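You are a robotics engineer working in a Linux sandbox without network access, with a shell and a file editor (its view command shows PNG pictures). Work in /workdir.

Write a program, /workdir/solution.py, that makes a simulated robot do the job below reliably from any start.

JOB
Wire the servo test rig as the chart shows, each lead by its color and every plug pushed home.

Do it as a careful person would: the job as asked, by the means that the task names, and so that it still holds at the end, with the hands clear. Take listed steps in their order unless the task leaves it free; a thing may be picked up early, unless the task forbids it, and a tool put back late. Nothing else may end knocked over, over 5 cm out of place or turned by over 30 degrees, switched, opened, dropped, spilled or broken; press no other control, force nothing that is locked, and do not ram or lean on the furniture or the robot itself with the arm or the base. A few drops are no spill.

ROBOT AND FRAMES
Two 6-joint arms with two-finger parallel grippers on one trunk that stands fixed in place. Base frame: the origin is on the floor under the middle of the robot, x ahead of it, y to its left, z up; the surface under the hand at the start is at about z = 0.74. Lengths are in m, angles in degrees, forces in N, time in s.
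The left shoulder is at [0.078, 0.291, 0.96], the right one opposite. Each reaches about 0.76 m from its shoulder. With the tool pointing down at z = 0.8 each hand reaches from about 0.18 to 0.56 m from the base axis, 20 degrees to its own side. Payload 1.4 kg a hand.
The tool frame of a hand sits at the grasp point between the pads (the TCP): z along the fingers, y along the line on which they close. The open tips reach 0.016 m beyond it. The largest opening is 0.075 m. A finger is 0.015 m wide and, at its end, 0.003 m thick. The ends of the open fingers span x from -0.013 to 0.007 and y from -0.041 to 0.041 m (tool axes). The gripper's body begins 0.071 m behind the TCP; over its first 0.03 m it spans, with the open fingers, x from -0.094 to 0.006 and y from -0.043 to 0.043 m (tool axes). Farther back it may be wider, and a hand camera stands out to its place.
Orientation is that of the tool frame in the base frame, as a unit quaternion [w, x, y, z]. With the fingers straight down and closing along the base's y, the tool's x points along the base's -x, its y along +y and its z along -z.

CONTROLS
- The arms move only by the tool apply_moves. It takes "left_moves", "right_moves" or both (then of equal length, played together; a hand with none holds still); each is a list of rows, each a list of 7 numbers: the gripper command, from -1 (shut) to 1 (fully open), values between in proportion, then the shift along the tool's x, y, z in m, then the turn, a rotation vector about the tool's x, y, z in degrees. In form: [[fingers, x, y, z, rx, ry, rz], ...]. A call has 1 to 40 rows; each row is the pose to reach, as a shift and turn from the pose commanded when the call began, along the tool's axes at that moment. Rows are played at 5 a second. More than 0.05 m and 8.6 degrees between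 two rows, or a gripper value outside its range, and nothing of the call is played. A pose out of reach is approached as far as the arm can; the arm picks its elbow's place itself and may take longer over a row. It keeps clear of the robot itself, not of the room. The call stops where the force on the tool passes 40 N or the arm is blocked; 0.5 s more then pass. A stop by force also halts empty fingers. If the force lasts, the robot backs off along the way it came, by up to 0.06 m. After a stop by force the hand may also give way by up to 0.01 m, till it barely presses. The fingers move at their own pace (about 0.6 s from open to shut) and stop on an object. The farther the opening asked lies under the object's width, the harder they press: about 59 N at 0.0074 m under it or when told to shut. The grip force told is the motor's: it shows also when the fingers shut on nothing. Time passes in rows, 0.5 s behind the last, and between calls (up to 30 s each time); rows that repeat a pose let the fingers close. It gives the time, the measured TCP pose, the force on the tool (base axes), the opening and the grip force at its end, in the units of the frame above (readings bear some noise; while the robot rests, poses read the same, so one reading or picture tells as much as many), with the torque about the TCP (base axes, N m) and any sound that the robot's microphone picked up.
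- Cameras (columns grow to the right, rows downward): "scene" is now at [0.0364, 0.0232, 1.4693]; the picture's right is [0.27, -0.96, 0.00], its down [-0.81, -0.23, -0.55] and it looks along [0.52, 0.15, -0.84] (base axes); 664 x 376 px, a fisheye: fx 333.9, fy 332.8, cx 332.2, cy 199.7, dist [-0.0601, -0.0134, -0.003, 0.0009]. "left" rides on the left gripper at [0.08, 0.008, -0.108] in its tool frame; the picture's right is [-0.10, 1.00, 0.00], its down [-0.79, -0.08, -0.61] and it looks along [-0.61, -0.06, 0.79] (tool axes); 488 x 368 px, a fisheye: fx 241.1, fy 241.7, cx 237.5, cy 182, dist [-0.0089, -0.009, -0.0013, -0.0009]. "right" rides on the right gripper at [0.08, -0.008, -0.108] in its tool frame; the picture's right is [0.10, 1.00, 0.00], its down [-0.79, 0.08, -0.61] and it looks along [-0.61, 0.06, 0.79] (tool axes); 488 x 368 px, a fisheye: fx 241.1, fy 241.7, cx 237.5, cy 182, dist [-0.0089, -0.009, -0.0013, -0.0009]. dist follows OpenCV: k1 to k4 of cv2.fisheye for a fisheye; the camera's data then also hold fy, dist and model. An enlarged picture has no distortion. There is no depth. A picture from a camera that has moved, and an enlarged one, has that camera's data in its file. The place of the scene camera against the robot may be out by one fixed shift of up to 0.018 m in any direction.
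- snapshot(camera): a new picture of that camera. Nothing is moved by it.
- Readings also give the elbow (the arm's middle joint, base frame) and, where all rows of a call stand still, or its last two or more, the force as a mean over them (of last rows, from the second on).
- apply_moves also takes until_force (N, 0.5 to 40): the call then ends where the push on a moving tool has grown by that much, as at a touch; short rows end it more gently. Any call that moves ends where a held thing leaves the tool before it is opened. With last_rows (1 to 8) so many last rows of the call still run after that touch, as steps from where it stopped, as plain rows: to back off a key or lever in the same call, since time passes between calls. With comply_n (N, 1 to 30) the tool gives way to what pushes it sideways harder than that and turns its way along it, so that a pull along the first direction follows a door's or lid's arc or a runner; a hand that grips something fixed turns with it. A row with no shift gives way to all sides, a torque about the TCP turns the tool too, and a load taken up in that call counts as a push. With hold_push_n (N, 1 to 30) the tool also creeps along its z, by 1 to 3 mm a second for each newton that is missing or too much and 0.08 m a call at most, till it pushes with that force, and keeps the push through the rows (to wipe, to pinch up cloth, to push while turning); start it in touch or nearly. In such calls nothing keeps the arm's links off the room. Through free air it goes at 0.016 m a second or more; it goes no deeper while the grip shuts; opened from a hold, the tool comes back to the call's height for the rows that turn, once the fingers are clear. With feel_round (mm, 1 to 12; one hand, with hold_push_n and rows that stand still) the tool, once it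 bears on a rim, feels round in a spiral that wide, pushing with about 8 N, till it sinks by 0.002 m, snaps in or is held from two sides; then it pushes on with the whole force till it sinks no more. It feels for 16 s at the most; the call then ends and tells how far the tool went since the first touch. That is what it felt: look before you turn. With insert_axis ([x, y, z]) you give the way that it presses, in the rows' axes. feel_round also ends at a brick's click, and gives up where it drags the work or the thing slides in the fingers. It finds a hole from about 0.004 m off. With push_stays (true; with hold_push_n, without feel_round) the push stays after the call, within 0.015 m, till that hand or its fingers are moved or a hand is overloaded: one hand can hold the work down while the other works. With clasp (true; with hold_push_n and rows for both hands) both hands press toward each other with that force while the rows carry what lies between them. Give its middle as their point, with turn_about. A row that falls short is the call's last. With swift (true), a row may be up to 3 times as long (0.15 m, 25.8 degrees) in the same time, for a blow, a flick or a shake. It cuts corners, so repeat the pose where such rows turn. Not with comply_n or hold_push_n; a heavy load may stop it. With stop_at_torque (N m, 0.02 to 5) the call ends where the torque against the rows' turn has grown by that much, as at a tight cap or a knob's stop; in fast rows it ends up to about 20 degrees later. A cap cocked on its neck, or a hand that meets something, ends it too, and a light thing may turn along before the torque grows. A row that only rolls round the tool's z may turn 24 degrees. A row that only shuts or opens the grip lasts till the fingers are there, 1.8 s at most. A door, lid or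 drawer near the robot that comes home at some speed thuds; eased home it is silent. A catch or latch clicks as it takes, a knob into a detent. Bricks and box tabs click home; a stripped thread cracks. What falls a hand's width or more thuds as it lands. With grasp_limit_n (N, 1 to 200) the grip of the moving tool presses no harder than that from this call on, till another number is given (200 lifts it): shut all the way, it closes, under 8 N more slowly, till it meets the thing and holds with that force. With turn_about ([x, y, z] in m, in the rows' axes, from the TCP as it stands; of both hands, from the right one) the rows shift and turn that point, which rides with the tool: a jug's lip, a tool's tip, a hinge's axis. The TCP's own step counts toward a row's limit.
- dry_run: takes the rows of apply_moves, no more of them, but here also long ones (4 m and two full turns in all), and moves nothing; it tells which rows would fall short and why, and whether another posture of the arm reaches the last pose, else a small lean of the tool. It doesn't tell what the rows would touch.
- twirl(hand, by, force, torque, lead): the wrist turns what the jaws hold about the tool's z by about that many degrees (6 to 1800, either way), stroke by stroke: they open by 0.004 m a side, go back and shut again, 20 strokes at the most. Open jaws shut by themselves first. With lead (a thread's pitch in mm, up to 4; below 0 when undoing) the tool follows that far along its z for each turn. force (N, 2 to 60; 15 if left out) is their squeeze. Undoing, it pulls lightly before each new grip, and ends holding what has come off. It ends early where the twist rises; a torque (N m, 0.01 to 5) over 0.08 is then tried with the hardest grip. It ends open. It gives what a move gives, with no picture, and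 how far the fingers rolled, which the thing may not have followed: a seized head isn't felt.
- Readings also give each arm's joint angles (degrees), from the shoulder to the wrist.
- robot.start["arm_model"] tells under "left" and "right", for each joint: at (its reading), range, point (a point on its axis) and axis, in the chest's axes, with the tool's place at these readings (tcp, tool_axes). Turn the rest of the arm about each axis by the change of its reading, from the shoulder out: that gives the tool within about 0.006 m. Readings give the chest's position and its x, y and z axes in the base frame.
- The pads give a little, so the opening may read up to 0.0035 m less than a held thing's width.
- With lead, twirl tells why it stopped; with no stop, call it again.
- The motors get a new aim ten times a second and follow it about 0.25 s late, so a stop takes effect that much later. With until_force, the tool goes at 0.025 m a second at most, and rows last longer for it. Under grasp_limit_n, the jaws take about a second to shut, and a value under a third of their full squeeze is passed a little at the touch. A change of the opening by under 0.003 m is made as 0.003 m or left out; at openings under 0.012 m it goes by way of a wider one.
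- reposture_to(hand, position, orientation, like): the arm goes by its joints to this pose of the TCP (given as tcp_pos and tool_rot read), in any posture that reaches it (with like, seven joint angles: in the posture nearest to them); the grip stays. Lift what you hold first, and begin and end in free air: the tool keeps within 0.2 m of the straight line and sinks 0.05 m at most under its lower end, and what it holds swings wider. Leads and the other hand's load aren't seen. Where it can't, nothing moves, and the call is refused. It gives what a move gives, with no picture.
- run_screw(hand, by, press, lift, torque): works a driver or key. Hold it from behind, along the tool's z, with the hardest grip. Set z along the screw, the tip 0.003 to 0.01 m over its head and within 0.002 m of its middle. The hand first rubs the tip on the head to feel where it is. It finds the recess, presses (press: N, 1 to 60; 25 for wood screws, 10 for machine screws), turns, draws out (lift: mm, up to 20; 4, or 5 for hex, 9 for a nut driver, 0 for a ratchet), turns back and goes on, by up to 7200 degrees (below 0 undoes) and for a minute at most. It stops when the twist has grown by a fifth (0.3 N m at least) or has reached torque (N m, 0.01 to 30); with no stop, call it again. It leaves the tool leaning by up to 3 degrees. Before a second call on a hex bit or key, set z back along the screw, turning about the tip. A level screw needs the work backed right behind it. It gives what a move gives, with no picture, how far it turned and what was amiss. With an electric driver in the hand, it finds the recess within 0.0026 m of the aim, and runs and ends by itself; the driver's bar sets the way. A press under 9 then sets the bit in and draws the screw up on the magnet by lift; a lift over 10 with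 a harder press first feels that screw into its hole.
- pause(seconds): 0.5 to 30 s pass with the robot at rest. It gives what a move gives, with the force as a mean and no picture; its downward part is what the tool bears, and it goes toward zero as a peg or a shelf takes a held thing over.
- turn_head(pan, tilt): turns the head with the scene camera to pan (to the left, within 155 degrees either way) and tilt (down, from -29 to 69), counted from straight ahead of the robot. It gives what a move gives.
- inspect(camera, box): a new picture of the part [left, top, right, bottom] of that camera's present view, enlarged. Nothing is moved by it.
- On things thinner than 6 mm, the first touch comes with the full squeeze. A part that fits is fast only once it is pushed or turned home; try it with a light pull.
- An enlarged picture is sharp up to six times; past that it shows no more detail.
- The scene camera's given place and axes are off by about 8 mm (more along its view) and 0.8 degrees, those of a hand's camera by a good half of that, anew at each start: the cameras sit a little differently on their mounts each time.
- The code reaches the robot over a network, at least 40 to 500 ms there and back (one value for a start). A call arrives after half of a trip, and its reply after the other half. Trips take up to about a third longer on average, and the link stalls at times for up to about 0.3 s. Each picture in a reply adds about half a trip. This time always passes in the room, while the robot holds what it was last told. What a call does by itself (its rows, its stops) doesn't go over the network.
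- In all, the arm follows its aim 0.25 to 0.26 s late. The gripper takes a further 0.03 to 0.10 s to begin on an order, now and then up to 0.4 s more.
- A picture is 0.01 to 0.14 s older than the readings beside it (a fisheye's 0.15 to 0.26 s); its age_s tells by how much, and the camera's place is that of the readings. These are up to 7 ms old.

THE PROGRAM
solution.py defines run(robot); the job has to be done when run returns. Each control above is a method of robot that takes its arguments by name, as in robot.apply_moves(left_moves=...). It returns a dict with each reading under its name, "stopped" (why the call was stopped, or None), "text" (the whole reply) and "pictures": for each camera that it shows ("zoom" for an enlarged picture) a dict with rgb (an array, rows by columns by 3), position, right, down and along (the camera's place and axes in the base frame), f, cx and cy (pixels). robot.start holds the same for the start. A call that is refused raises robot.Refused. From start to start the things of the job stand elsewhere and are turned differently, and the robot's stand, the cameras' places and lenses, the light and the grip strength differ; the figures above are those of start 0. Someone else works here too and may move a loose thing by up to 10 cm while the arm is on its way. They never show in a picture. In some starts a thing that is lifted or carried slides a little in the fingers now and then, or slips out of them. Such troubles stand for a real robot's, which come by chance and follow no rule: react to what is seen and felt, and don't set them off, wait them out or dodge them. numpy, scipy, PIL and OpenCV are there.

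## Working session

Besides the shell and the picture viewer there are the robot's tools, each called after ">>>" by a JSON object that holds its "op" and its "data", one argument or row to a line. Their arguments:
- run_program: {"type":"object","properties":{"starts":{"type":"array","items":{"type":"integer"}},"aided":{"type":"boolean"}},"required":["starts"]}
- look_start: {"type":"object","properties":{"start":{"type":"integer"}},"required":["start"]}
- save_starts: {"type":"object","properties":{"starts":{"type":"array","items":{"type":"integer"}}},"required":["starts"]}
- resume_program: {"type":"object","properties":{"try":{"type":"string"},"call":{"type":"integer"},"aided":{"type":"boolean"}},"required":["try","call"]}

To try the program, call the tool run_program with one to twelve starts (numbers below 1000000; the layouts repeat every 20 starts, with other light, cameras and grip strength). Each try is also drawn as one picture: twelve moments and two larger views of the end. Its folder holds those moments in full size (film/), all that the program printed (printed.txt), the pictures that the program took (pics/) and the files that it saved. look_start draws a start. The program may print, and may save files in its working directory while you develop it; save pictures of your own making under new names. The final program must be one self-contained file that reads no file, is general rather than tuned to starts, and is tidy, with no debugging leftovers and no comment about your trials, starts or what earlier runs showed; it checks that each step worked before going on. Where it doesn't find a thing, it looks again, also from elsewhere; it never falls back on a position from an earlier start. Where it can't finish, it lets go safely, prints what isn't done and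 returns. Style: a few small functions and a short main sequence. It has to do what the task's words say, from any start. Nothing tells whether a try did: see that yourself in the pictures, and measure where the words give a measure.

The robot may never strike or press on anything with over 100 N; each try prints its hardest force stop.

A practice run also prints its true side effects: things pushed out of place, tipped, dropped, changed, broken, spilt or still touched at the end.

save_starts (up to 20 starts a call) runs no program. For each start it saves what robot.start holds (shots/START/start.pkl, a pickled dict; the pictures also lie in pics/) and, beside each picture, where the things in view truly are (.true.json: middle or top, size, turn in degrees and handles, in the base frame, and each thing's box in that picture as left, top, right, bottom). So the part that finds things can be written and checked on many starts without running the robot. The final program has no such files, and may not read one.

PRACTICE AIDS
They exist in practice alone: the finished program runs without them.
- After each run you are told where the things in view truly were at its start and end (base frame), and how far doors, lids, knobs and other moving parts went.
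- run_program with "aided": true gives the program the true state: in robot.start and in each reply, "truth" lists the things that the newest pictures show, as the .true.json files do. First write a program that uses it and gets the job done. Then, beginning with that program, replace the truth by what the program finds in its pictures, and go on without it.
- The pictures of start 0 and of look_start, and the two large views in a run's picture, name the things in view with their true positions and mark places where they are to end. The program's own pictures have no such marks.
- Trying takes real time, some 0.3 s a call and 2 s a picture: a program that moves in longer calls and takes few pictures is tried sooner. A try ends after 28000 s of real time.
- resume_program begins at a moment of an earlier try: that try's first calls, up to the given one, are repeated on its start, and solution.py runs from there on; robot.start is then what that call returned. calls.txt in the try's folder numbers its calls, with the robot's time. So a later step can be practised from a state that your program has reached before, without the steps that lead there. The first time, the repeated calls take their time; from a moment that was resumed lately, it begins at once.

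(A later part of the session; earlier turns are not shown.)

View /workdir/tmp/a.png

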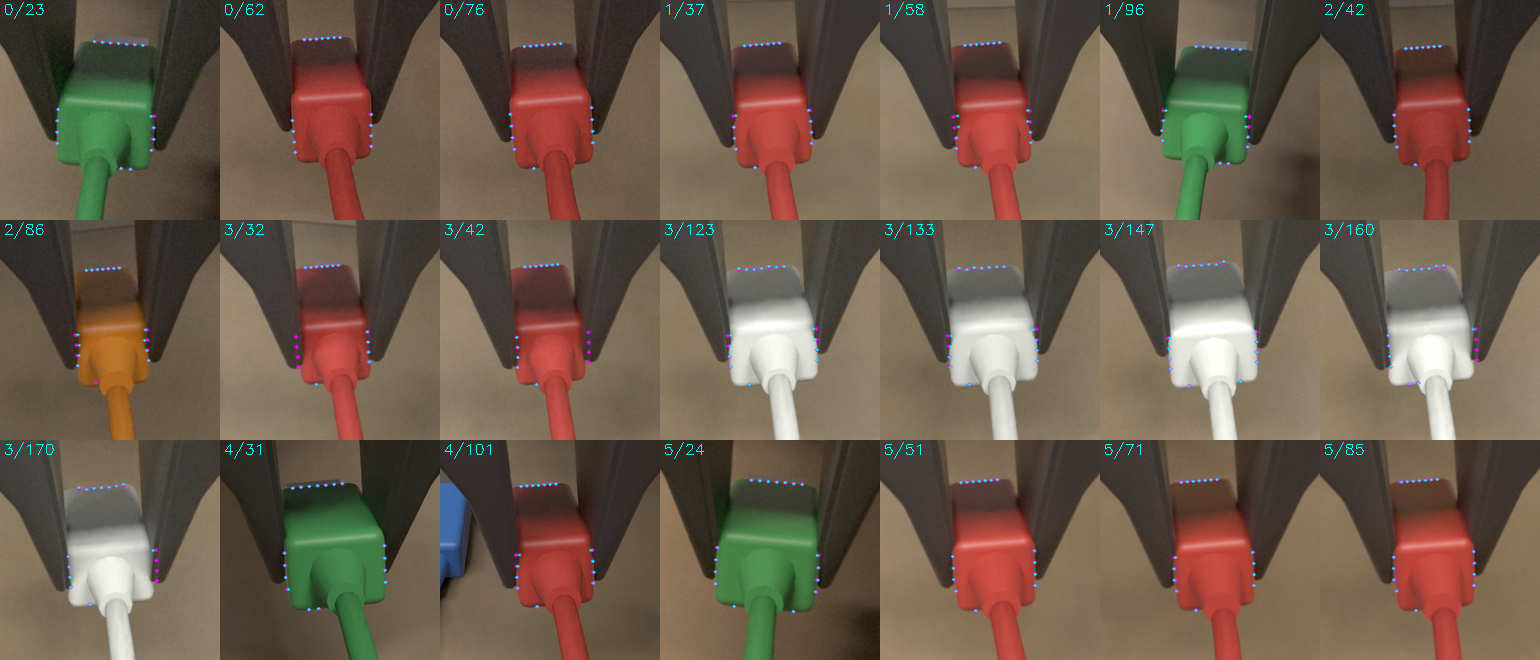

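```bash
cd /workdir && cat > lg.sh <<'EOF'
#!/bin/bash
# lg.sh run : one line per step
grep -hE "^(STEP|WIRE|TRANSFER|PRESS|SETBACK|END)" runs/$1/log.txt | awk '/^STEP/{printf "\n%s v%s ", int($3), $5; next} {sub(/\(the readings.*/,""); printf "%s; ", substr($0,1,95)}' | sed 's/  */ /g; s/\[ /[/g; s/\.\]/]/g; s/\. / /g'; echo
EOF
chmod +x lg.sh; ./lg.sh 018_start4 | head -5; grep -A8 "WIRE green" runs/018_start4/log.txt | sed -n '11,19p' | cut -c1-120; ./lg.sh 018_start2 | tail -9; ./lg.sh 018_start3 | tail -12; grep -h "seats" runs/018_start3/log.txt | tail -6 | cut -c1-130
```

```text
70 v11 WIRE green [-86 -242] -> 9 right bearing 34; SETBACK green the green plug does not sit right in the fingers; 
130 v18 WIRE green [-115 -180] -> 8 left bearing -36; 
216 v39 WIRE green [-78 -251] -> 9 right bearing 34; SETBACK green the green plug does not sit right in the fingers; 
247 v45 WIRE green [-78 -251] -> 9 right bearing 34; SETBACK green the green plug does not sit right in the fingers; 
WIRE green [-115. -180.] -> 8 left bearing -36
   find #21 green score 0.94 share 1.00 [345.7    3.31 745.8 ] [-1.26 -4.64] 23.7
   find #22 green score 0.48 share 0.62 [353.46   7.51 745.96] [-0.74 -4.26] 24.4
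   pick miss 0 [-9.64  4.34  3.52  0.85 -0.27 -0.76]
   find #23 green score 0.51 share 0.77 [350.05   6.93 746.92] [-1.15 -1.9 ] 24.1
   pick miss 1 [ 3.43  1.17  0.52  0.5  -2.56  0.45]
   find #24 green score 0.51 share 0.73 [352.9    7.58 745.41] [-1.21 -2.52] 24.8
   pick miss 2 [-2.35  3.41  1.63  0.23  0.61 -0.65]
   find #25 green score 0.54 share 0.90 [347.85   6.61 747.49] [ 0.57 -1.81] 23.9
374 v58 TRANSFER white [-202 -206] -> [-105 -380] -1 right 0; SETBACK white the fingers do not get round the white plug; 
426 v63 WIRE green [-63 -177] -> 8 right bearing 22; SETBACK green stopped in row 8 (right hand): the force on the tool passed its limit at 40 N ; 
453 v67 TRANSFER yellow [-59 102] -> [-65 -60] -1 left 0; 
494 v73 WIRE orange [-134 -115] -> 4 left bearing -24; SETBACK orange the orange plug has slid in the fingers; 
538 v80 WIRE orange [-133 54] -> 2 left bearing -4; 
588 v92 WIRE orange [-202 126] -> 4 left bearing -24; SETBACK orange the orange plug has slid in the fingers; 
640 v99 WIRE orange [-122 52] -> 4 left bearing -24; SETBACK orange the orange plug is not where it was; 
664 v103 WIRE orange [-122 52] -> 4 left bearing -24; SETBACK orange the orange plug is not where it was; 
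688 v107 WIRE orange [-122 52] -> 4 left bearing -24; SETBACK orange the orange plug is not where it was; END t 711.9; 
416 v67 WIRE green [-69 -251] -> 9 right bearing 27; SETBACK green stopped in row 8 (right hand): the force on the tool passed its limit at 40 N ; 
449 v72 WIRE green [-69 -251] -> 9 right bearing 27; SETBACK green stopped in row 8 (right hand): the force on the tool passed its limit at 40 N ; 
501 v79 WIRE green [-69 -251] -> 9 right bearing 27; SETBACK green stopped in row 8 (right hand): the force on the tool passed its limit at 40 N ; 
546 v85 WIRE green [-69 -251] -> 9 right bearing 27; SETBACK green stopped in row 8 (right hand): the force on the tool passed its limit at 40 N ; 
589 v90 WIRE green [-69 -251] -> 9 right bearing 27; SETBACK green the fingers do not get round the green plug; 
652 v101 TRANSFER yellow [-46 97] -> [-165 480] -1 left 0; 
720 v108 TRANSFER white [-109 -328] -> [-125 20] -1 right 0; 
790 v115 WIRE white [-121 3] -> 3 left bearing -2; SETBACK white the white plug has slid in the fingers; 
899 v134 WIRE white [-121 144] -> 3 left bearing -2; SETBACK white the white plug has slid in the fingers; 
979 v148 WIRE white [-118 145] -> 3 left bearing -2; 
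1133 v176 WIRE white [-173 -2] -> 5 left bearing -20; SETBACK white the white plug is not where it was; 
1169 v182 WIRE orange [-96 -103] -> 4 left bearing -14; SETBACK orange the orange plug has slid in the fingers; END t 1214.9; 
   red seats [0.94 0.94] []
   orange seats [0.2  0.21] [(0.98, -96, -103, -27), (0.98, -58, -57, -27)]
   white seats [0.73 0.38] [(0.8, -176, -3, -80)]
   blue seats [0.17 0.19] [(0.95, -107, 393, 10), (0.94, -112, 447, 6)]
   green seats [0.2  0.21] [(0.96, -111, -195, 37), (0.95, -68, -250, 29)]
   yellow seats [0.2  0.23] [(0.89, -152, 276, -42), (0.82, -160, 477, 18)]
```

```bash
cd /workdir && wc -l src/*.py && cat build.sh && cat src/a_base.py src/b_arm.py
```

```text
   95 src/a_base.py
  149 src/b_arm.py
  147 src/c_view.py
   98 src/d_cal.py
  147 src/e_plug.py
  115 src/f_site.py
  269 src/g_hand.py
  145 src/h_plan.py
   48 src/x_carry.py
   31 src/x_data.py
   12 src/x_dry.py
  125 src/x_exp.py
   23 src/x_fric.py
   68 src/x_push.py
   52 src/x_res.py
  103 src/x_scan.py
   66 src/x_setup.py
   44 src/z_dev.py
 1737 total
#!/bin/bash
cd /workdir/src && cat a_base.py b_arm.py c_view.py d_cal.py e_plug.py f_site.py g_hand.py h_plan.py z_dev.py "$@" > ../solution.py
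"""Wire the servo test rig: six leads, each into its two sockets as the chart shows."""
from collections import Counter, namedtuple
from contextlib import contextmanager, suppress
from functools import cache
from itertools import takewhile

import cv2
import numpy as np
from numpy.linalg import inv, norm
from scipy.ndimage import distance_transform_edt, gaussian_filter1d, maximum_filter
from scipy.optimize import least_squares
from scipy.spatial.transform import Rotation

# The rig's frame: origin in the middle of the row of sockets, x into the devices, y left, z up.
TABLE_Z = 0.74
SOCKET_Z = 0.776
DEVICE_TOP = 0.07
SOCKET_Y = 0.3425 - np.cumsum([0, 71, 48, 81, 85, 50, 50, 71, 48, 62, 48, 71]) / 1000
BARREL, FLAT, BLOCK = (0.0035, 0.0035), (0.00695, 0.00315), (0.00685, 0.0048)
HOLES = [BARREL] * 3 + [FLAT, BARREL, FLAT] + [BLOCK] * 6      # half width, half height
PLATE = (0.012, 0.010)
POWER_OUT, STOP_IN, STOP_OUT, FORCE_DATA, MOTOR_POWER, MOTOR_SENSOR, MOTOR_BUS, \
    SHOULDER_IN, SHOULDER_OUT, ELBOW_IN, ELBOW_OUT, WRIST_IN = range(12)
CHART = {"red": (POWER_OUT, STOP_IN), "orange": (STOP_OUT, MOTOR_POWER),
         "white": (FORCE_DATA, MOTOR_SENSOR), "blue": (MOTOR_BUS, SHOULDER_IN),
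         "green": (SHOULDER_OUT, ELBOW_IN), "yellow": (ELBOW_OUT, WRIST_IN)}
COLOUR_OF = {socket: colour for colour, sockets in CHART.items() for socket in sockets}

# A plug's frame: origin in the middle of its body, x towards its pin, z up.
BODY_LENGTH, BODY_HEIGHT, SLEEVE_LENGTH = 0.030, 0.014, 0.011
ROUNDING, SLEEVE_RADII = 0.0026, (0.0043, 0.0028)
BODY_WIDTH = dict(red=0.01375, orange=0.01375, white=0.01675, blue=0.01675, green=0.01675, yellow=0.01675)
PIN_LENGTH = dict(red=0.009, orange=0.009, white=0.008, blue=0.012, green=0.012, yellow=0.012)

LYING_Z = TABLE_Z + BODY_HEIGHT / 2
FINGERTIP = np.array([0.007, 0.0015, 0.016])  # a finger's rear corner, y counted from its pad
FULL_OPENING = 0.075


class Setback(Exception):
    """A step did not work; the plug is tried anew."""


# ---------------------------------------------------------------- poses

def pose(rot, pos):
    out = np.eye(4)
    out[:3, :3], out[:3, 3] = rot, pos
    return out


def step(x=0.0, y=0.0, z=0.0, rx=0.0, ry=0.0, rz=0.0):
    """The pose of a shift and a rotation vector."""
    return pose(cv2.Rodrigues(np.array([rx, ry, rz], float))[0], (x, y, z))


def as_step(t):
    return np.r_[t[:3, 3], Rotation.from_matrix(t[:3, :3]).as_rotvec()]


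def transform(t, points):
    return np.asarray(points) @ t[:3, :3].T + t[:3, 3]


def apart(a, b):
    return norm(a[:3, 3] - b[:3, 3])


def heading(t):
    return np.arctan2(t[1, 0], t[0, 0])


def leaning(degrees):
    """The tool pointing down, leant forward."""
    return step(ry=np.pi - np.radians(degrees))


def grid(a, b):
    return np.meshgrid(a, b, indexing="ij")


def lattice(frame, reach, pitch):
    """Shifts on a grid that reaches so far along the frame's axes."""
    ranges = [np.arange(-r, r + pitch / 2, pitch) for r in reach]
    return np.stack(np.meshgrid(*ranges), -1).reshape(-1, 3) @ frame[:3, :3].T


def minimised(misses, x, scale):
    """The values near x with the least squared misses."""
    return x + scale * least_squares(lambda v: misses(x + scale * v), 0 * x, max_nfev=20).x


def softened(misses):
    """Large misses count little."""
    return np.sign(misses) * np.sqrt(np.log1p(misses ** 2))


# ---------------------------------------------------------------- arms

class Arm:
    """One arm. Poses are true ones: the readings are corrected by the joints' learnt zero errors."""
    JOINTS, WRIST = [0, 1, 3, 4, 5, 6], 3
    FRICTION = np.radians([0.5, 1.5, 1.4, 1.1, 0.8, 0.8])     # how far each joint trails its aim
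    STIFFNESS = np.array([80, 80, 80, 10, 10, 10])            # N m / rad
    MARGINS = np.radians([[4, 4], [4, 4], [20, 6], [6, 4], [10, 10], [4, 4]])
    PARKED = np.radians([-80, 0, 95, 55, 90, 0])

    def __init__(self, robot, side):
        self.robot, self.side = robot, side
        model, chest = robot.start["arm_model"][side], np.array(robot.start["chest position"])
        self.q0 = np.radians(model["at"])[self.JOINTS]
        self.limits = np.radians(model["range"])[self.JOINTS] + self.MARGINS * (1, -1)
        self.pivots = np.array(model["point"])[self.JOINTS] + chest
        self.axes = np.array([a / norm(a) for a in np.array(model["axis"])[self.JOINTS]])
        self.tool0 = pose(Rotation.from_matrix(np.transpose(model["tool_axes"])).as_matrix(),
                          model["tcp"] + chest)
        self.zero_error, self.extra_lead, self.depth_error = np.zeros(6), np.zeros((2, 6)), 0.0
        self.opening, self.hold, self.table, self.heard = FULL_OPENING, None, None, ""
        self.read(robot.start)
        self.q_aim = self.q
        self.mount = inv(self.tool) @ camera_pose(robot.start["pictures"][side])

    def forward(self, q):
        """The tool's pose and Jacobian at these joint angles."""
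        t, pivots, axes = np.eye(4), [], []
        for pivot, axis, angle in zip(self.pivots, self.axes, q - self.q0):
            pivots.append(transform(t, pivot))
            axes.append(t[:3, :3] @ axis)
            rot = cv2.Rodrigues(axis * angle)[0]
            t = t @ pose(rot, pivot - rot @ pivot)
        t = t @ self.tool0
        return t, np.c_[np.cross(axes, t[:3, 3] - pivots), axes].T

    def inverse(self, goal, q):
        """The joint angles near q that give this pose, or None."""
        for _ in range(25):
            t, jac = self.forward(q)
            error = np.r_[goal[:3, 3] - t[:3, 3], as_step(goal @ inv(t))[3:]]
            if norm(error) < 2e-5:
                return q
            change = np.linalg.solve(jac.T @ jac + 1e-5 * np.eye(6), jac.T @ error)
            q = q + change * min(1, 0.4 / abs(change).max())
        return None

    def bearing(self, place):
        """The direction of a place as seen from the shoulder."""
        x, y = place[:2, 3] - self.pivots[0, :2]
        return np.arctan2(y, x)

    def solve(self, goal):
        """The motor angles for a true pose, or None if it is out of reach."""
        q = self.inverse(goal, np.r_[self.bearing(goal) * self.axes[0, 2], np.radians([35, 105, 25, 90, 0])])
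        if q is None or np.any((q - self.zero_error < self.limits[:, 0]) | (q - self.zero_error > self.limits[:, 1])):
            return None
        return q - self.zero_error

    def reaches(self, *goals):
        return all(self.solve(goal) is not None for goal in goals)

    def joints_for(self, goal):
        q = self.solve(goal)
        if q is None:
            raise Setback("out of reach")
        return q

    def read(self, reply):
        w, *xyz = reply[self.side + "_tool_rot"]
        measured = pose(Rotation.from_quat([*xyz, w]).as_matrix(), reply[self.side + "_tcp_pos"])
        coarse = np.radians(reply[self.side + "_joint angles"])[self.JOINTS]
        fine = self.inverse(measured, coarse)
        self.q = coarse if fine is None else fine
        self.width = reply[self.side + "_grip_width"]
        self.heard += "".join(line for line in reply["text"].splitlines() if line.startswith("heard"))
        self.reply = reply  # DEV

    @property
    def tool(self):
        return self.forward(self.q + self.zero_error)[0]

    def between(self, a, b):
        """Motor angles from a on to b, no farther apart than two rows may be."""
        change = as_step(inv(self.forward(a)[0]) @ self.forward(b)[0])
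        if norm(change[:3]) < 0.045 and norm(change[3:]) < 0.125 and abs(b - a).max() < 0.2:
            return [b]
        return self.between(a, (a + b) / 2) + self.between((a + b) / 2, b)

    def play(self, path):
        """Send motor angles as rows."""
        fingers = 2 * self.opening / FULL_OPENING - 1
        path = [q for a, b in zip([self.q_aim, *path], path) for q in self.between(a, b)]
        while path:
            back = inv(self.forward(self.q_aim)[0])
            steps = takewhile(lambda s: norm(s[3:]) < 1.8, (as_step(back @ self.forward(q)[0]) for q in path[:40]))
            rows = [[fingers, *s[:3].tolist(), *np.degrees(s[3:]).tolist()] for s in steps]
            reply = self.robot.apply_moves(**{self.side + "_moves": rows})
            self.read(reply)
            self.q_aim, path = self.q if reply["stopped"] else path[len(rows) - 1], path[len(rows):]
            dev_move(self)  # DEV
            if reply["stopped"]:
                raise Setback(reply["stopped"])

    def move(self, *goals, stride=0.035):
        """Go through these poses, in straight lines where the arm can."""
        path, last = [], self.forward(self.q_aim + self.zero_error)[0]
        for goal in goals:
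            shift, turn = goal[:3, 3] - last[:3, 3], as_step(inv(last) @ goal)[3:]
            count = int(max(norm(shift) / stride, norm(turn) / 0.11)) + 1
            path += [self.solve(step(*shift * share) @ last @ step(0, 0, 0, *turn * share))
                     for share in np.arange(1, count + 1) / count]
            last = goal
        path = [self.q] + [q for q in path[:-1] if q is not None] + [self.joints_for(last)]
        self.play(path[1:] + [path[-1] + 0.7 * self.FRICTION * np.tanh((path[-1] - path[-2]) / 0.005)])

    def approach(self, want, back):
        """Come to these motor angles from want + back, each joint one way and led by its friction."""
        way, leads = np.where(back > 0, -1, 1), (np.int32(back > 0), np.arange(6))
        start = want - way * (np.maximum(abs(back), 0.7 * self.FRICTION) + self.FRICTION)
        end = want + way * self.FRICTION + self.extra_lead[leads]
        self.play([(self.q_aim + start) / 2, start, start, *np.linspace(start, end, 6)[1:]])
        dev_approach(self, want, way, back)  # DEV
        self.extra_lead[leads] += 0.4 * np.clip(want - self.q, -0.015, 0.015)
        self.extra_lead = np.clip(self.extra_lead, -self.FRICTION, self.FRICTION)

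    def park(self):
        """Swing out of the scene camera's way."""
        goal = self.forward(self.PARKED)[0]
        self.read(self.robot.reposture_to(
            hand=self.side, position=goal[:3, 3].tolist(),
            orientation=np.roll(Rotation.from_matrix(goal[:3, :3]).as_quat(), 1).tolist(),
            like=np.insert(np.degrees(self.PARKED), 2, 0).tolist()))
        self.q_aim = self.PARKED
        dev_move(self)  # DEV

    def grip(self, opening):
        """Let the joints go slack where they stand, and set the fingers."""
        self.opening = opening
        self.play([self.q] * 3)

    def look(self, point, half_angle):
        camera = self.tool @ self.mount
        view = View(zoom(self.robot, self.side, camera, point, half_angle), camera, self.table)
        view.q, view.tool, view.width, view.holding = self.q, self.tool, self.width, self.opening == 0
        dev_view(self, view)  # DEV
        return view
```

```bash
cd /workdir && cat src/c_view.py src/d_cal.py
```

```text
# ---------------------------------------------------------------- pictures

def camera_pose(picture):
    axes = np.transpose([picture["right"], picture["down"], picture["along"]])
    return pose(Rotation.from_matrix(axes).as_matrix(), picture["position"])


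class View:
    """An enlarged (undistorted) picture with its camera's pose."""

    def __init__(self, picture, camera, table):
        self.rgb = picture["rgb"].astype(np.float32)
        self.f, self.centre = picture["f"], np.array([picture["cx"], picture["cy"]])
        self.camera, self.table, self.holding = camera, table, False

    def project(self, frame, points):
        p = transform(inv(self.camera) @ frame, points)
        return p[..., :2] / np.maximum(p[..., 2:], 1e-3) * self.f + self.centre

    def sample(self, image, frame, points):
        """The image's values at these points; NaN outside of it."""
        uv = self.project(frame, points).reshape(len(points), -1, 2).astype(np.float32)
        values = cv2.remap(image, uv, None, cv2.INTER_LINEAR, borderValue=(np.nan,) * 4)
        return values.reshape(points.shape[:-1] + image.shape[2:])

    def outline(self, frame, solids):
        """How much of each pixel these convex solids cover."""
        mask = np.zeros(self.rgb.shape[:2], np.uint8)
        for corners in solids:
            hull = cv2.convexHull((self.project(frame, corners) * 16).clip(-1e6, 1e6).astype(np.int32))
            cv2.fillConvexPoly(mask, hull, 1, cv2.LINE_8, 4)
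        return mask


def zoom(robot, name, camera, point, half_angle):
    """An enlarged picture round a point, from a camera with this pose."""
    lens = robot.start["pictures"][name]
    x, y, z = transform(inv(camera), point)
    ray = np.array([x, y]) * np.arctan2(np.hypot(x, y), z) / np.hypot(x, y)
    middle, half = ray * lens["f"] + (lens["cx"], lens["cy"]), np.radians(half_angle) * lens["f"]
    size = np.array(lens["rgb"].shape[1::-1])
    middle = np.clip(middle, half, size - half)
    return robot.inspect(camera=name, box=[int(v) for v in (*middle - half, *middle + half)])["pictures"]["zoom"]


def table_colour(views, rig):
    x, y = grid(np.arange(-0.28, -0.04, 0.004), np.arange(-0.5, 0.5, 0.004))
    points = np.dstack([x, y, 0 * x + TABLE_Z - SOCKET_Z])
    return np.nanpercentile([view.sample(view.rgb, rig, points) for view in views], 60, axis=(0, 1, 2))


def finger_solids(width):
    """Both fingers as convex pieces in the tool's frame."""
    sections = [(0.016, -0.004, 0.003), (-0.008, -0.023, 0.008), (-0.07, -0.07, 0.036)]
    rings = [[(x, y, z) for x in (front, 0.008) for y in (width / 2, width / 2 + thick)]
             for z, front, thick in sections]
    return [np.array(rings[k] + rings[k + 1]) * (1, side, 1) for k in (0, 1) for side in (1, -1)]


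# ---------------------------------------------------------------- finding the rig

def rig_edges():
    """Short pieces of the plates' and holes' outlines: middle, way from light to dark, half length, socket."""
    pieces = []
    for socket, (y, hole) in enumerate(zip(SOCKET_Y, HOLES)):
        for axis in (0, 1):
            along, half = np.eye(3)[2 - axis], PLATE[1 - axis] / 2 - 0.001
            for out in (np.eye(3)[1 + axis], -np.eye(3)[1 + axis]):
                pieces += [((0, y, 0) + out * PLATE[axis] + along * s, out, half, socket) for s in (-half, half)]
                pieces.append(((0, y, 0) + out * hole[axis], -out,
                               0.0007 if hole == BARREL else hole[1 - axis] - 0.001, socket))
    return [np.array(column) for column in zip(*pieces)]


EDGES = rig_edges()


def match_plates(view, rig, guesses, reach, hidden=None):
    """Slide the pattern of plates over the picture; gives the best of the guesses, shifted to fit."""
    n = int(reach * 1000)
    z, y = grid(np.arange(-14 - n, 15 + n) / 1000, np.arange(-360 - n, 361 + n) / 1000)
    pattern = np.zeros(y.shape, np.float32)
    for middle, hole in zip(SOCKET_Y, HOLES):
        for (w, h), value in ((np.add(PLATE, 0.003), -1), (PLATE, 1), (hole, -1)):
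            pattern[(abs(y - middle) < w) & (abs(z) < h)] = value
    pattern[pattern > 0] = (pattern < 0).sum() / (pattern > 0).sum()
    light = np.log(view.rgb.min(2) + 12)
    if hidden is not None:
        light[hidden > 0] = np.nan
    best = (-np.inf, rig)
    for guess in guesses:
        front = view.sample(light, rig @ guess, np.dstack([0 * y, y, z]))
        known = np.isfinite(front).astype(np.float32)
        front = np.nan_to_num(front)
        front = np.clip(front - cv2.blur(front, (15, 15)) / (cv2.blur(known, (15, 15)) + 1e-3), -0.25, 0.25)
        score = cv2.matchTemplate(front * known, pattern[n:-n, n:-n], cv2.TM_CCORR)
        _, top, _, (col, row) = cv2.minMaxLoc(score)
        if top > best[0]:
            best = (top, rig @ guess @ step(0, (col - n) / 1000, (row - n) / 1000))
    return best[1]


def find_edges(view, rig, reach, hidden):
    """For each piece of outline: whether it shows, and how far off it lies."""
    middle, out, half, socket = EDGES
    across = np.arange(-reach - 0.0006, reach + 0.00061, 0.0001)
    along = np.cross(out, (1, 0, 0))[:, None] * half[:, None, None] * np.linspace(-1, 1, 9)[:, None]
    points = (middle[:, None] + out[:, None] * across[:, None])[:, :, None] + along[:, None]
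    rgb = view.sample(view.rgb, rig, points)
    light = np.where(np.isin(socket, (STOP_IN, STOP_OUT))[:, None, None], rgb[..., 2], rgb[..., 0])
    seen = np.isfinite(light).all((1, 2))
    if hidden is not None:
        seen &= view.sample(hidden.astype(np.float32), rig, points[:, len(across) // 2]).sum(1) == 0
    light = np.nan_to_num(light)
    fall = -7.5 * gaussian_filter1d(light, 3, axis=1, order=1) / (light.max((1, 2), keepdims=True) + 12)
    fall = np.sort(fall, axis=2)[:, :, :7].mean(2)
    peak = fall[:, 6:-6].argmax(1) + 6
    before, top, after = (fall[np.arange(len(fall)), peak + k] for k in (-1, 0, 1))
    offset = across[peak] + 0.00005 * (before - after) / np.minimum(before - 2 * top + after, -1e-9)
    return seen & (top > 0.03) & (top >= before) & (top >= after), offset


def fit_rig(view, rig, doubt, reaches, hidden=None):
    """The rig's pose that fits the plates' edges, and the number of edges that agree with it.
    doubt: how far off the given pose may be, in metres and radians."""
    middle, out = EDGES[:2]
    pivot = step(y=np.clip((inv(rig) @ view.camera)[1, 3], -0.34, 0.34))
    spread = np.r_[np.repeat(doubt, 3), 0.0002]

    def moved(x):
        return rig @ pivot @ step(*x[:6]) @ inv(pivot)

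    def misses(x):
        back = inv(moved(x))
        eye = transform(back, view.camera[:3, 3])
        rays = transform(back, found) - eye
        return ((eye - rays * eye[0] / rays[:, :1] - middle[seen]) * out[seen]).sum(1) - x[6]

    x = np.zeros(7)
    for reach in reaches:
        seen, offset = find_edges(view, moved(x), reach, hidden)
        found = transform(moved(x), (middle + out * offset[:, None])[seen])
        x = minimised(lambda v: softened(np.r_[misses(v) * 5 / reach, v / spread]), x, spread)
    dev_print('   rig fit', view.n, (abs(misses(x)) < reach / 3).sum(), seen.sum(), 'med %.3f bias %.2f' % (np.median(abs(misses(x))) * 1000, x[6] * 1000), x[:6] * U)  # DEV
    return moved(x), int((abs(misses(x)) < reach / 3).sum())


def sight_rig(view, rig, reach, hidden):
    """The rig's pose in a hand camera's view, sought so far round the given one; None if it does not show."""
    pivot = step(y=(inv(rig) @ view.camera)[1, 3])
    guesses = [pivot @ step(x=x, rx=roll) @ inv(pivot)
               for x in np.arange(-reach, reach + 0.001, 0.005) for roll in np.linspace(-3, 3, 7) * reach]
    rig = match_plates(view, rig, guesses, reach + 0.005, hidden)
    rig, count = fit_rig(view, rig, (reach / 2, 2 * reach), (0.004, 0.003, 0.002, 0.001, 0.001), hidden)
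    return rig if count >= 12 else None


def locate_rig(view):
    """The rig's pose in the scene camera's view, starting from the blue motor controller."""
    x, y = grid(np.arange(0.4, 0.75, 0.002), np.arange(-0.35, 0.55, 0.002))
    top = np.nan_to_num(view.sample(view.rgb, np.eye(4), np.dstack([x, y, 0 * x + SOCKET_Z + 0.025])))
    blue = np.float32((top[..., 2] > 1.5 * top[..., 0] + 5) & (top[..., 2] > 1.15 * top[..., 1]))
    _, _, _, (col, row) = cv2.minMaxLoc(cv2.GaussianBlur(cv2.blur(blue, (80, 35)), (0, 0), 3))
    rig = step(x[row, col] - 0.025, y[row, col] - SOCKET_Y[MOTOR_SENSOR], SOCKET_Z)
    ray = rig[:3, 3] - view.camera[:3, 3]
    guesses = [step(*ray * share, rz=turn) for share in np.arange(-0.04, 0.041, 0.008)
               for turn in np.radians(np.arange(-10, 10.1, 0.5))]
    rig, count = fit_rig(view, match_plates(view, rig, guesses, 0.035), (0.02, 0.015), (0.005, 0.004, 0.003, 0.002))
    return rig if count >= 50 else None


# ---------------------------------------------------------------- calibration

def find_fingertips(arm, views):
    """Correct the camera's place on the hand by where the two fingertips show."""
    view = views[0]
    light = cv2.GaussianBlur(np.max([v.rgb for v in views], axis=(0, 3)), (0, 0), 0.8)
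    eye, rays = arm.mount[:3, 3], []
    for side in (1, -1):
        middle = side * (view.width / 2 + FINGERTIP[1])
        z, y = grid(np.arange(-0.02, 0.06, 0.0002), middle + np.arange(-0.022, 0.022, 0.0002))
        patch = np.nan_to_num(view.sample(light, view.tool, np.dstack([FINGERTIP[0] + 0 * y, y, z])), nan=255)
        dark, bright = np.percentile(patch[:30], 10), np.median(patch[-150:])
        _, labels = cv2.connectedComponents(np.uint8(patch < 0.55 * dark + 0.45 * bright))
        finger = labels == 1 + np.bincount(labels[:30].ravel(), minlength=2)[1:].argmax()
        end = z[finger.sum(1) > 6].max()
        ray = np.array([FINGERTIP[0], y[finger & (z > end - 0.002)].mean(), end]) - eye
        rays.append(ray / ray[0])
        dev_print('   tip', dark, bright, y[finger & (z > end - 0.002)].mean(), end)  # DEV
    between = (rays[0] + rays[1]) / 2 * (view.width + 2 * FINGERTIP[1]) / (rays[0][1] - rays[1][1])
    shift = FINGERTIP * (1, 0, 1) - between - eye
    dev_print('   mount shift', shift * 1000)  # DEV
    if norm(shift) < 0.03:
        arm.mount = step(*shift) @ arm.mount


def learn_errors(arms, sightings, rig):
    """The joints' zero errors and the rig's pose that explain all sightings of the rig."""
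    def unpack(x):
        return step(x[0], x[1], SOCKET_Z, rz=x[2]), dict(zip(arms, x[3:].reshape(-1, 6)))

    def misses(x):
        place, zero = unpack(x)
        out = [x[3:] / np.tile(np.radians([0.7, 0.7, 0.7, 2.5, 2.5, 2.5]), len(arms))]
        for arm, q, seen in sightings:
            pivot = step(y=inv(seen)[1, 3])
            camera = arm.forward(q + zero[arm])[0] @ arm.mount
            out.append(as_step(inv(place @ pivot) @ camera @ seen @ pivot) / np.repeat([0.001, 0.01], 3))
        return np.concatenate(out)

    first = np.r_[rig[:2, 3], heading(rig), np.concatenate([arm.zero_error for arm in arms])]
    result = least_squares(misses, first, loss="soft_l1", max_nfev=20)
    rig, zero = unpack(result.x)
    for arm in arms:
        arm.zero_error = zero[arm]
    if len(sightings) > 6: dev_print('   learnt', rig[:3, 3] * 1000, np.degrees(heading(rig)), np.degrees(result.x[3:]).round(1), '\n', result.fun[6 * len(arms):].reshape(-1, 6).round(1))  # DEV
    return rig


def calibrate(arms, rig):
    """Let each hand look at the rig from several sides; gives the rig's pose as the arms find it."""
    sightings = []
    for arm, side in zip(arms, (1, -1)):
        views, inner, outer = [], side * 0.06, np.clip(rig[1, 3] + side * 0.25, -0.3, 0.4)
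        for x, y, z, turn, lean in ((-0.12, outer, 0.06, 0, 25), (-0.13, outer, 0.05, 0.4, 15),
                                    (-0.13, outer, 0.05, -0.4, 15), (-0.19, inner, 0.08, 0, 18),
                                    (-0.12, inner, 0.05, 0, 28)):
            goal = step(rig[0, 3] + x, y, SOCKET_Z + z, rz=turn) @ leaning(lean)
            arm.move(*([] if views else [step(z=0.08) @ goal]), goal)
            views.append(arm.look(arm.tool[:3, 3], 36))
        arm.move(step(z=0.08) @ goal)
        arm.park()
        find_fingertips(arm, views)
        for view in views:
            view.camera = arm.forward(view.q + arm.zero_error)[0] @ arm.mount
            view.tool = view.camera @ inv(arm.mount)
            hidden = cv2.dilate(view.outline(view.tool, finger_solids(view.width)), np.ones((7, 7)))
            seen = sight_rig(view, rig, 0.02 if arm.zero_error.any() else 0.04, hidden)
            if seen is not None:
                sightings.append((arm, view.q, inv(view.camera) @ seen))
                rig = learn_errors(arms, sightings, rig)
        arm.table = table_colour(views, rig)
    return rig
```

```bash
cd /workdir && cat src/e_plug.py
```

```text
# ---------------------------------------------------------------- finding plugs

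HUES = {name: np.array(hue) / norm(hue) for name, hue in dict(
    red=(0.84, 0.36, 0.41), orange=(0.81, 0.54, 0.25), white=(0.46, 0.55, 0.70), blue=(0.19, 0.40, 0.89),
    green=(0.30, 0.79, 0.53), yellow=(0.64, 0.67, 0.34), table=(1, 1, 1)).items()}


def likeness(rgb, table, colour):
    """From 0 to 1, how much each pixel has a lead's colour; colours are taken against the table's."""
    relative = (rgb + 1) / table
    level = norm(relative, axis=-1)
    off = {name: norm(relative / level[..., None] - hue, axis=-1) for name, hue in HUES.items()}
    margin = np.min([off[name] for name in off if name != colour], axis=0) - off[colour]
    dimmest = 1.1 if colour == "white" else 0.2
    return np.float32(np.clip(0.5 + margin / 0.12, 0, 1) * np.clip(2 * level / dimmest - 1.5, 0, 1))


def layers(view, colour):
    """What plugs are sought in: the likeness to their colour, then the picture with its shadows lifted."""
    rgb = cv2.GaussianBlur(view.rgb, (0, 0), 0.8)
    return np.dstack([likeness(rgb, view.table, colour), np.sqrt(rgb + 4)])


@cache
def plug_lines(colour):
    """A plug as rounded lines: the body's edges, then the sleeve. Gives points, directions, radii."""
    half = np.array([BODY_LENGTH, BODY_WIDTH[colour], BODY_HEIGHT]) / 2 - ROUNDING
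    lines = []
    for axis, count in enumerate((6, 7, 4)):
        for signs in ((1, 1), (1, -1), (-1, 1), (-1, -1)):
            for share in np.linspace(-1, 1, 2 * count + 1)[1::2]:
                lines.append((np.insert(np.float64(signs), axis, share) * half, np.eye(3)[axis], ROUNDING))
    for share in (0.3, 0.5, 0.7, 0.85):
        point = np.array([-BODY_LENGTH / 2 - share * SLEEVE_LENGTH, 0, 0])
        radius = np.interp(share, (0, 1), SLEEVE_RADII)
        lines += [(point, np.eye(3)[0] * way, radius) for way in (1, -1)]
    return [np.array(column) for column in zip(*lines)]


def plug_outline(view, plug, colour):
    """The lines that bound the plug in this view, with their outward normals, in the plug's frame."""
    point, along, radius = plug_lines(colour)
    eye = transform(inv(plug), view.camera[:3, 3])
    out = np.cross(along, point - eye)
    out /= norm(out, axis=1, keepdims=True)
    body = radius == ROUNDING
    out[body & ((out * point).sum(1) < 0)] *= -1
    bounds = (out @ point[body].T).max(1) < (out * point).sum(1) + 1e-6
    uv = view.project(plug, point + out * (radius[:, None] + 0.0005))
    cable = view.project(plug, [(-BODY_LENGTH / 2 - s, 0, 0) for s in np.linspace(0, 0.025, 11)])
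    sleeve = norm(uv[:, None] - cable, axis=2).min(1) < 0.0045 * view.f / norm(eye)
    hull = cv2.convexHull(view.project(plug, point[body]).astype(np.float32))
    apart = np.array([-cv2.pointPolygonTest(hull, tuple(p), True) for p in uv]) > 0.0025 * view.f / norm(eye)
    keep = np.where(body, bounds & ~sleeve, apart)
    if view.holding:                                                   # the pads hide the sides
        keep = body & ~sleeve & np.where(along[:, 2] == 1, point[:, 0] < 0, bounds & (along[:, 1] == 1))
    return point[keep], along[keep], radius[keep], out[keep]


def match_plug(view, image, colour, guesses, shifts, probe):
    """The best of these poses, each under all shifts, and how well its outline parts plug from ground."""
    best = (guesses[0], -1)
    for guess in guesses:
        point, _, radius, out = plug_outline(view, guess, colour)
        rim = point + out * radius[:, None]
        pairs = transform(guess, np.r_[rim - probe * out, rim + probe * out]) + shifts[:, None]
        contrast = np.nan_to_num(np.subtract(*np.split(view.sample(image, np.eye(4), pairs), 2, axis=1)))
        parted = 0.6 * contrast[..., 0] + 0.4 * np.tanh(norm(contrast[..., 1:], axis=2) / 2)
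        weights = np.where(point[:, 0] > 0, 0, 1 + (point[:, 2] < -0.004)) if view.holding else 1 + (radius != ROUNDING)
        score = np.average(parted, axis=1, weights=weights)
        if score.max() > best[1]:
            best = (step(*shifts[score.argmax()]) @ guess, score.max())
    return best


def fit_plug(view, image, colour, plug, prior, doubt, reaches=(0.0015, 0.001, 0.0007)):
    """The plug's pose that fits the edges round this one, and the share of its outline that shows.
    doubt: how far it may lie from the prior pose, along and about the prior's axes."""
    spread, eye = np.array(doubt), view.camera[:3, 3]

    def misses(x):
        back = inv(prior @ step(*x))
        normal = np.cross(along, transform(back, found) - transform(back, eye))
        normal *= np.sign((normal * out).sum(1, keepdims=True)) / norm(normal, axis=1, keepdims=True)
        return ((transform(back, eye) - point) * normal).sum(1) - radius

    x = as_step(inv(prior) @ plug)
    for reach in reaches:
        point, along, radius, out = plug_outline(view, plug, colour)
        across = np.arange(-reach - 0.001, reach + 0.00101, 0.0001)
        points = point[:, None] + out[:, None] * (radius[:, None] + across)[..., None]
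        strip = points[:, :, None] + along[:, None, None] * np.linspace(-0.001, 0.001, 5)[:, None]
        like = np.nan_to_num(view.sample(image, plug, strip)[..., 0]).mean(2)
        light = np.nan_to_num(view.sample(view.rgb, plug, strip)).mean(2)
        slope = norm(gaussian_filter1d(light, 2.5, axis=1, order=1), axis=2)[:, 10:-10]
        level = gaussian_filter1d(norm(light, axis=2), 6, axis=1)[:, 10:-10] + 10
        edge = slope / level * np.maximum(like[:, 3:-17] - like[:, 17:-3] + 0.4, 0)
        peak = edge.argmax(1)
        seen = (edge.max(1) > 0.005) & (peak > 0) & (peak < edge.shape[1] - 1)
        peak = (slope * (abs(np.arange(slope.shape[1]) - peak[:, None]) <= 4)).argmax(1)
        found = transform(plug, points[np.arange(len(peak)), peak + 10][seen])
        point, along, radius, out = point[seen], along[seen], radius[seen], out[seen]
        x = minimised(lambda v: softened(np.r_[misses(v) * 4 / reach, v / spread]), x, spread)
        plug = prior @ step(*x)
    view.dev = dict(found=found, miss=misses(x), x=x, radius=radius, point=point, out=out)  # DEV
    return plug, (abs(misses(x)) < reach / 2).sum() / len(seen)


def find_plug(view, colour, plug, reach, turn):
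    """A lying plug's pose, sought so far round the given one."""
    image = layers(view, colour)
    guesses = [plug @ step(rz=a) for a in np.radians(np.arange(-turn, turn + 1, 6))]
    level = step(rz=heading(plug))
    guess, _ = match_plug(view, image, colour, guesses, lattice(level, (reach, reach, 0), reach / 15), reach / 15 + 0.0005)
    guesses = [guess @ step(rz=a) for a in np.radians([-3, 0, 3])]
    guess, score = match_plug(view, image, colour, guesses, lattice(level, (0.004, 0.003, 0.003), 0.001), 0.001)
    prior = pose(plug[:3, :3], (*guess[:2, 3], plug[2, 3])) @ step(rz=heading(inv(plug) @ guess))
    plug, share = fit_plug(view, image, colour, guess, prior, (0.005, 0.005, 0.002, 0.02, 0.02, 0.05))
    dev_plug(view, colour, plug, 'find', score, share)  # DEV
    if score < 0.35 or share < 0.5:
        raise Setback(f"the {colour} plug is not where it was")
    return plug


def front_rise(view, plug):
    """How far a held plug's front edge lies above this pose's. It is sharp, unlike the gleams on the top."""
    rise, y = grid(np.arange(-0.01, 0.012, 0.0001), np.linspace(-0.004, 0.004, 17))
    points = np.dstack([0 * y + (BODY_LENGTH - ROUNDING) / 2, y, BODY_HEIGHT / 2 + rise])
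    light = np.nan_to_num(view.sample(view.rgb, plug, points)).mean(1)
    slope = norm(gaussian_filter1d(light, 2, axis=0, order=1), axis=1) / (norm(light, axis=1) + 30)
    return rise[np.argmax((slope - gaussian_filter1d(slope, 10)) * np.exp(-(rise[:, 0] / 0.007) ** 2)), 0]


def find_hold(view, colour, hold):
    """The tool's pose in the frame of the plug that it holds; the plug may have slid."""
    image, prior = layers(view, colour), view.tool @ inv(hold)
    x, _, z = (inv(prior) @ view.camera)[:3, 3]
    sight, heel = prior @ step(ry=np.arctan2(x, z)), step(-BODY_LENGTH / 2, 0, -BODY_HEIGHT / 2)
    plug, score = match_plug(view, image, colour, [prior], lattice(sight, (0.005, 0.0025, 0), 0.00025), 0.0005)
    plug = plug @ heel @ step(ry=-front_rise(view, plug) / 0.022) @ inv(heel)
    plug, share = fit_plug(view, image, colour, plug, plug, (0.001, 0.001, 0.001, 0.005, 0.03, 0.005), (0.001, 0.0007, 0.0007))
    dev_plug(view, colour, plug, 'hold', score, share)  # DEV
    if share < 0.5:
        raise Setback(f"the {colour} plug does not show in the fingers")
    return inv(plug) @ view.tool
```

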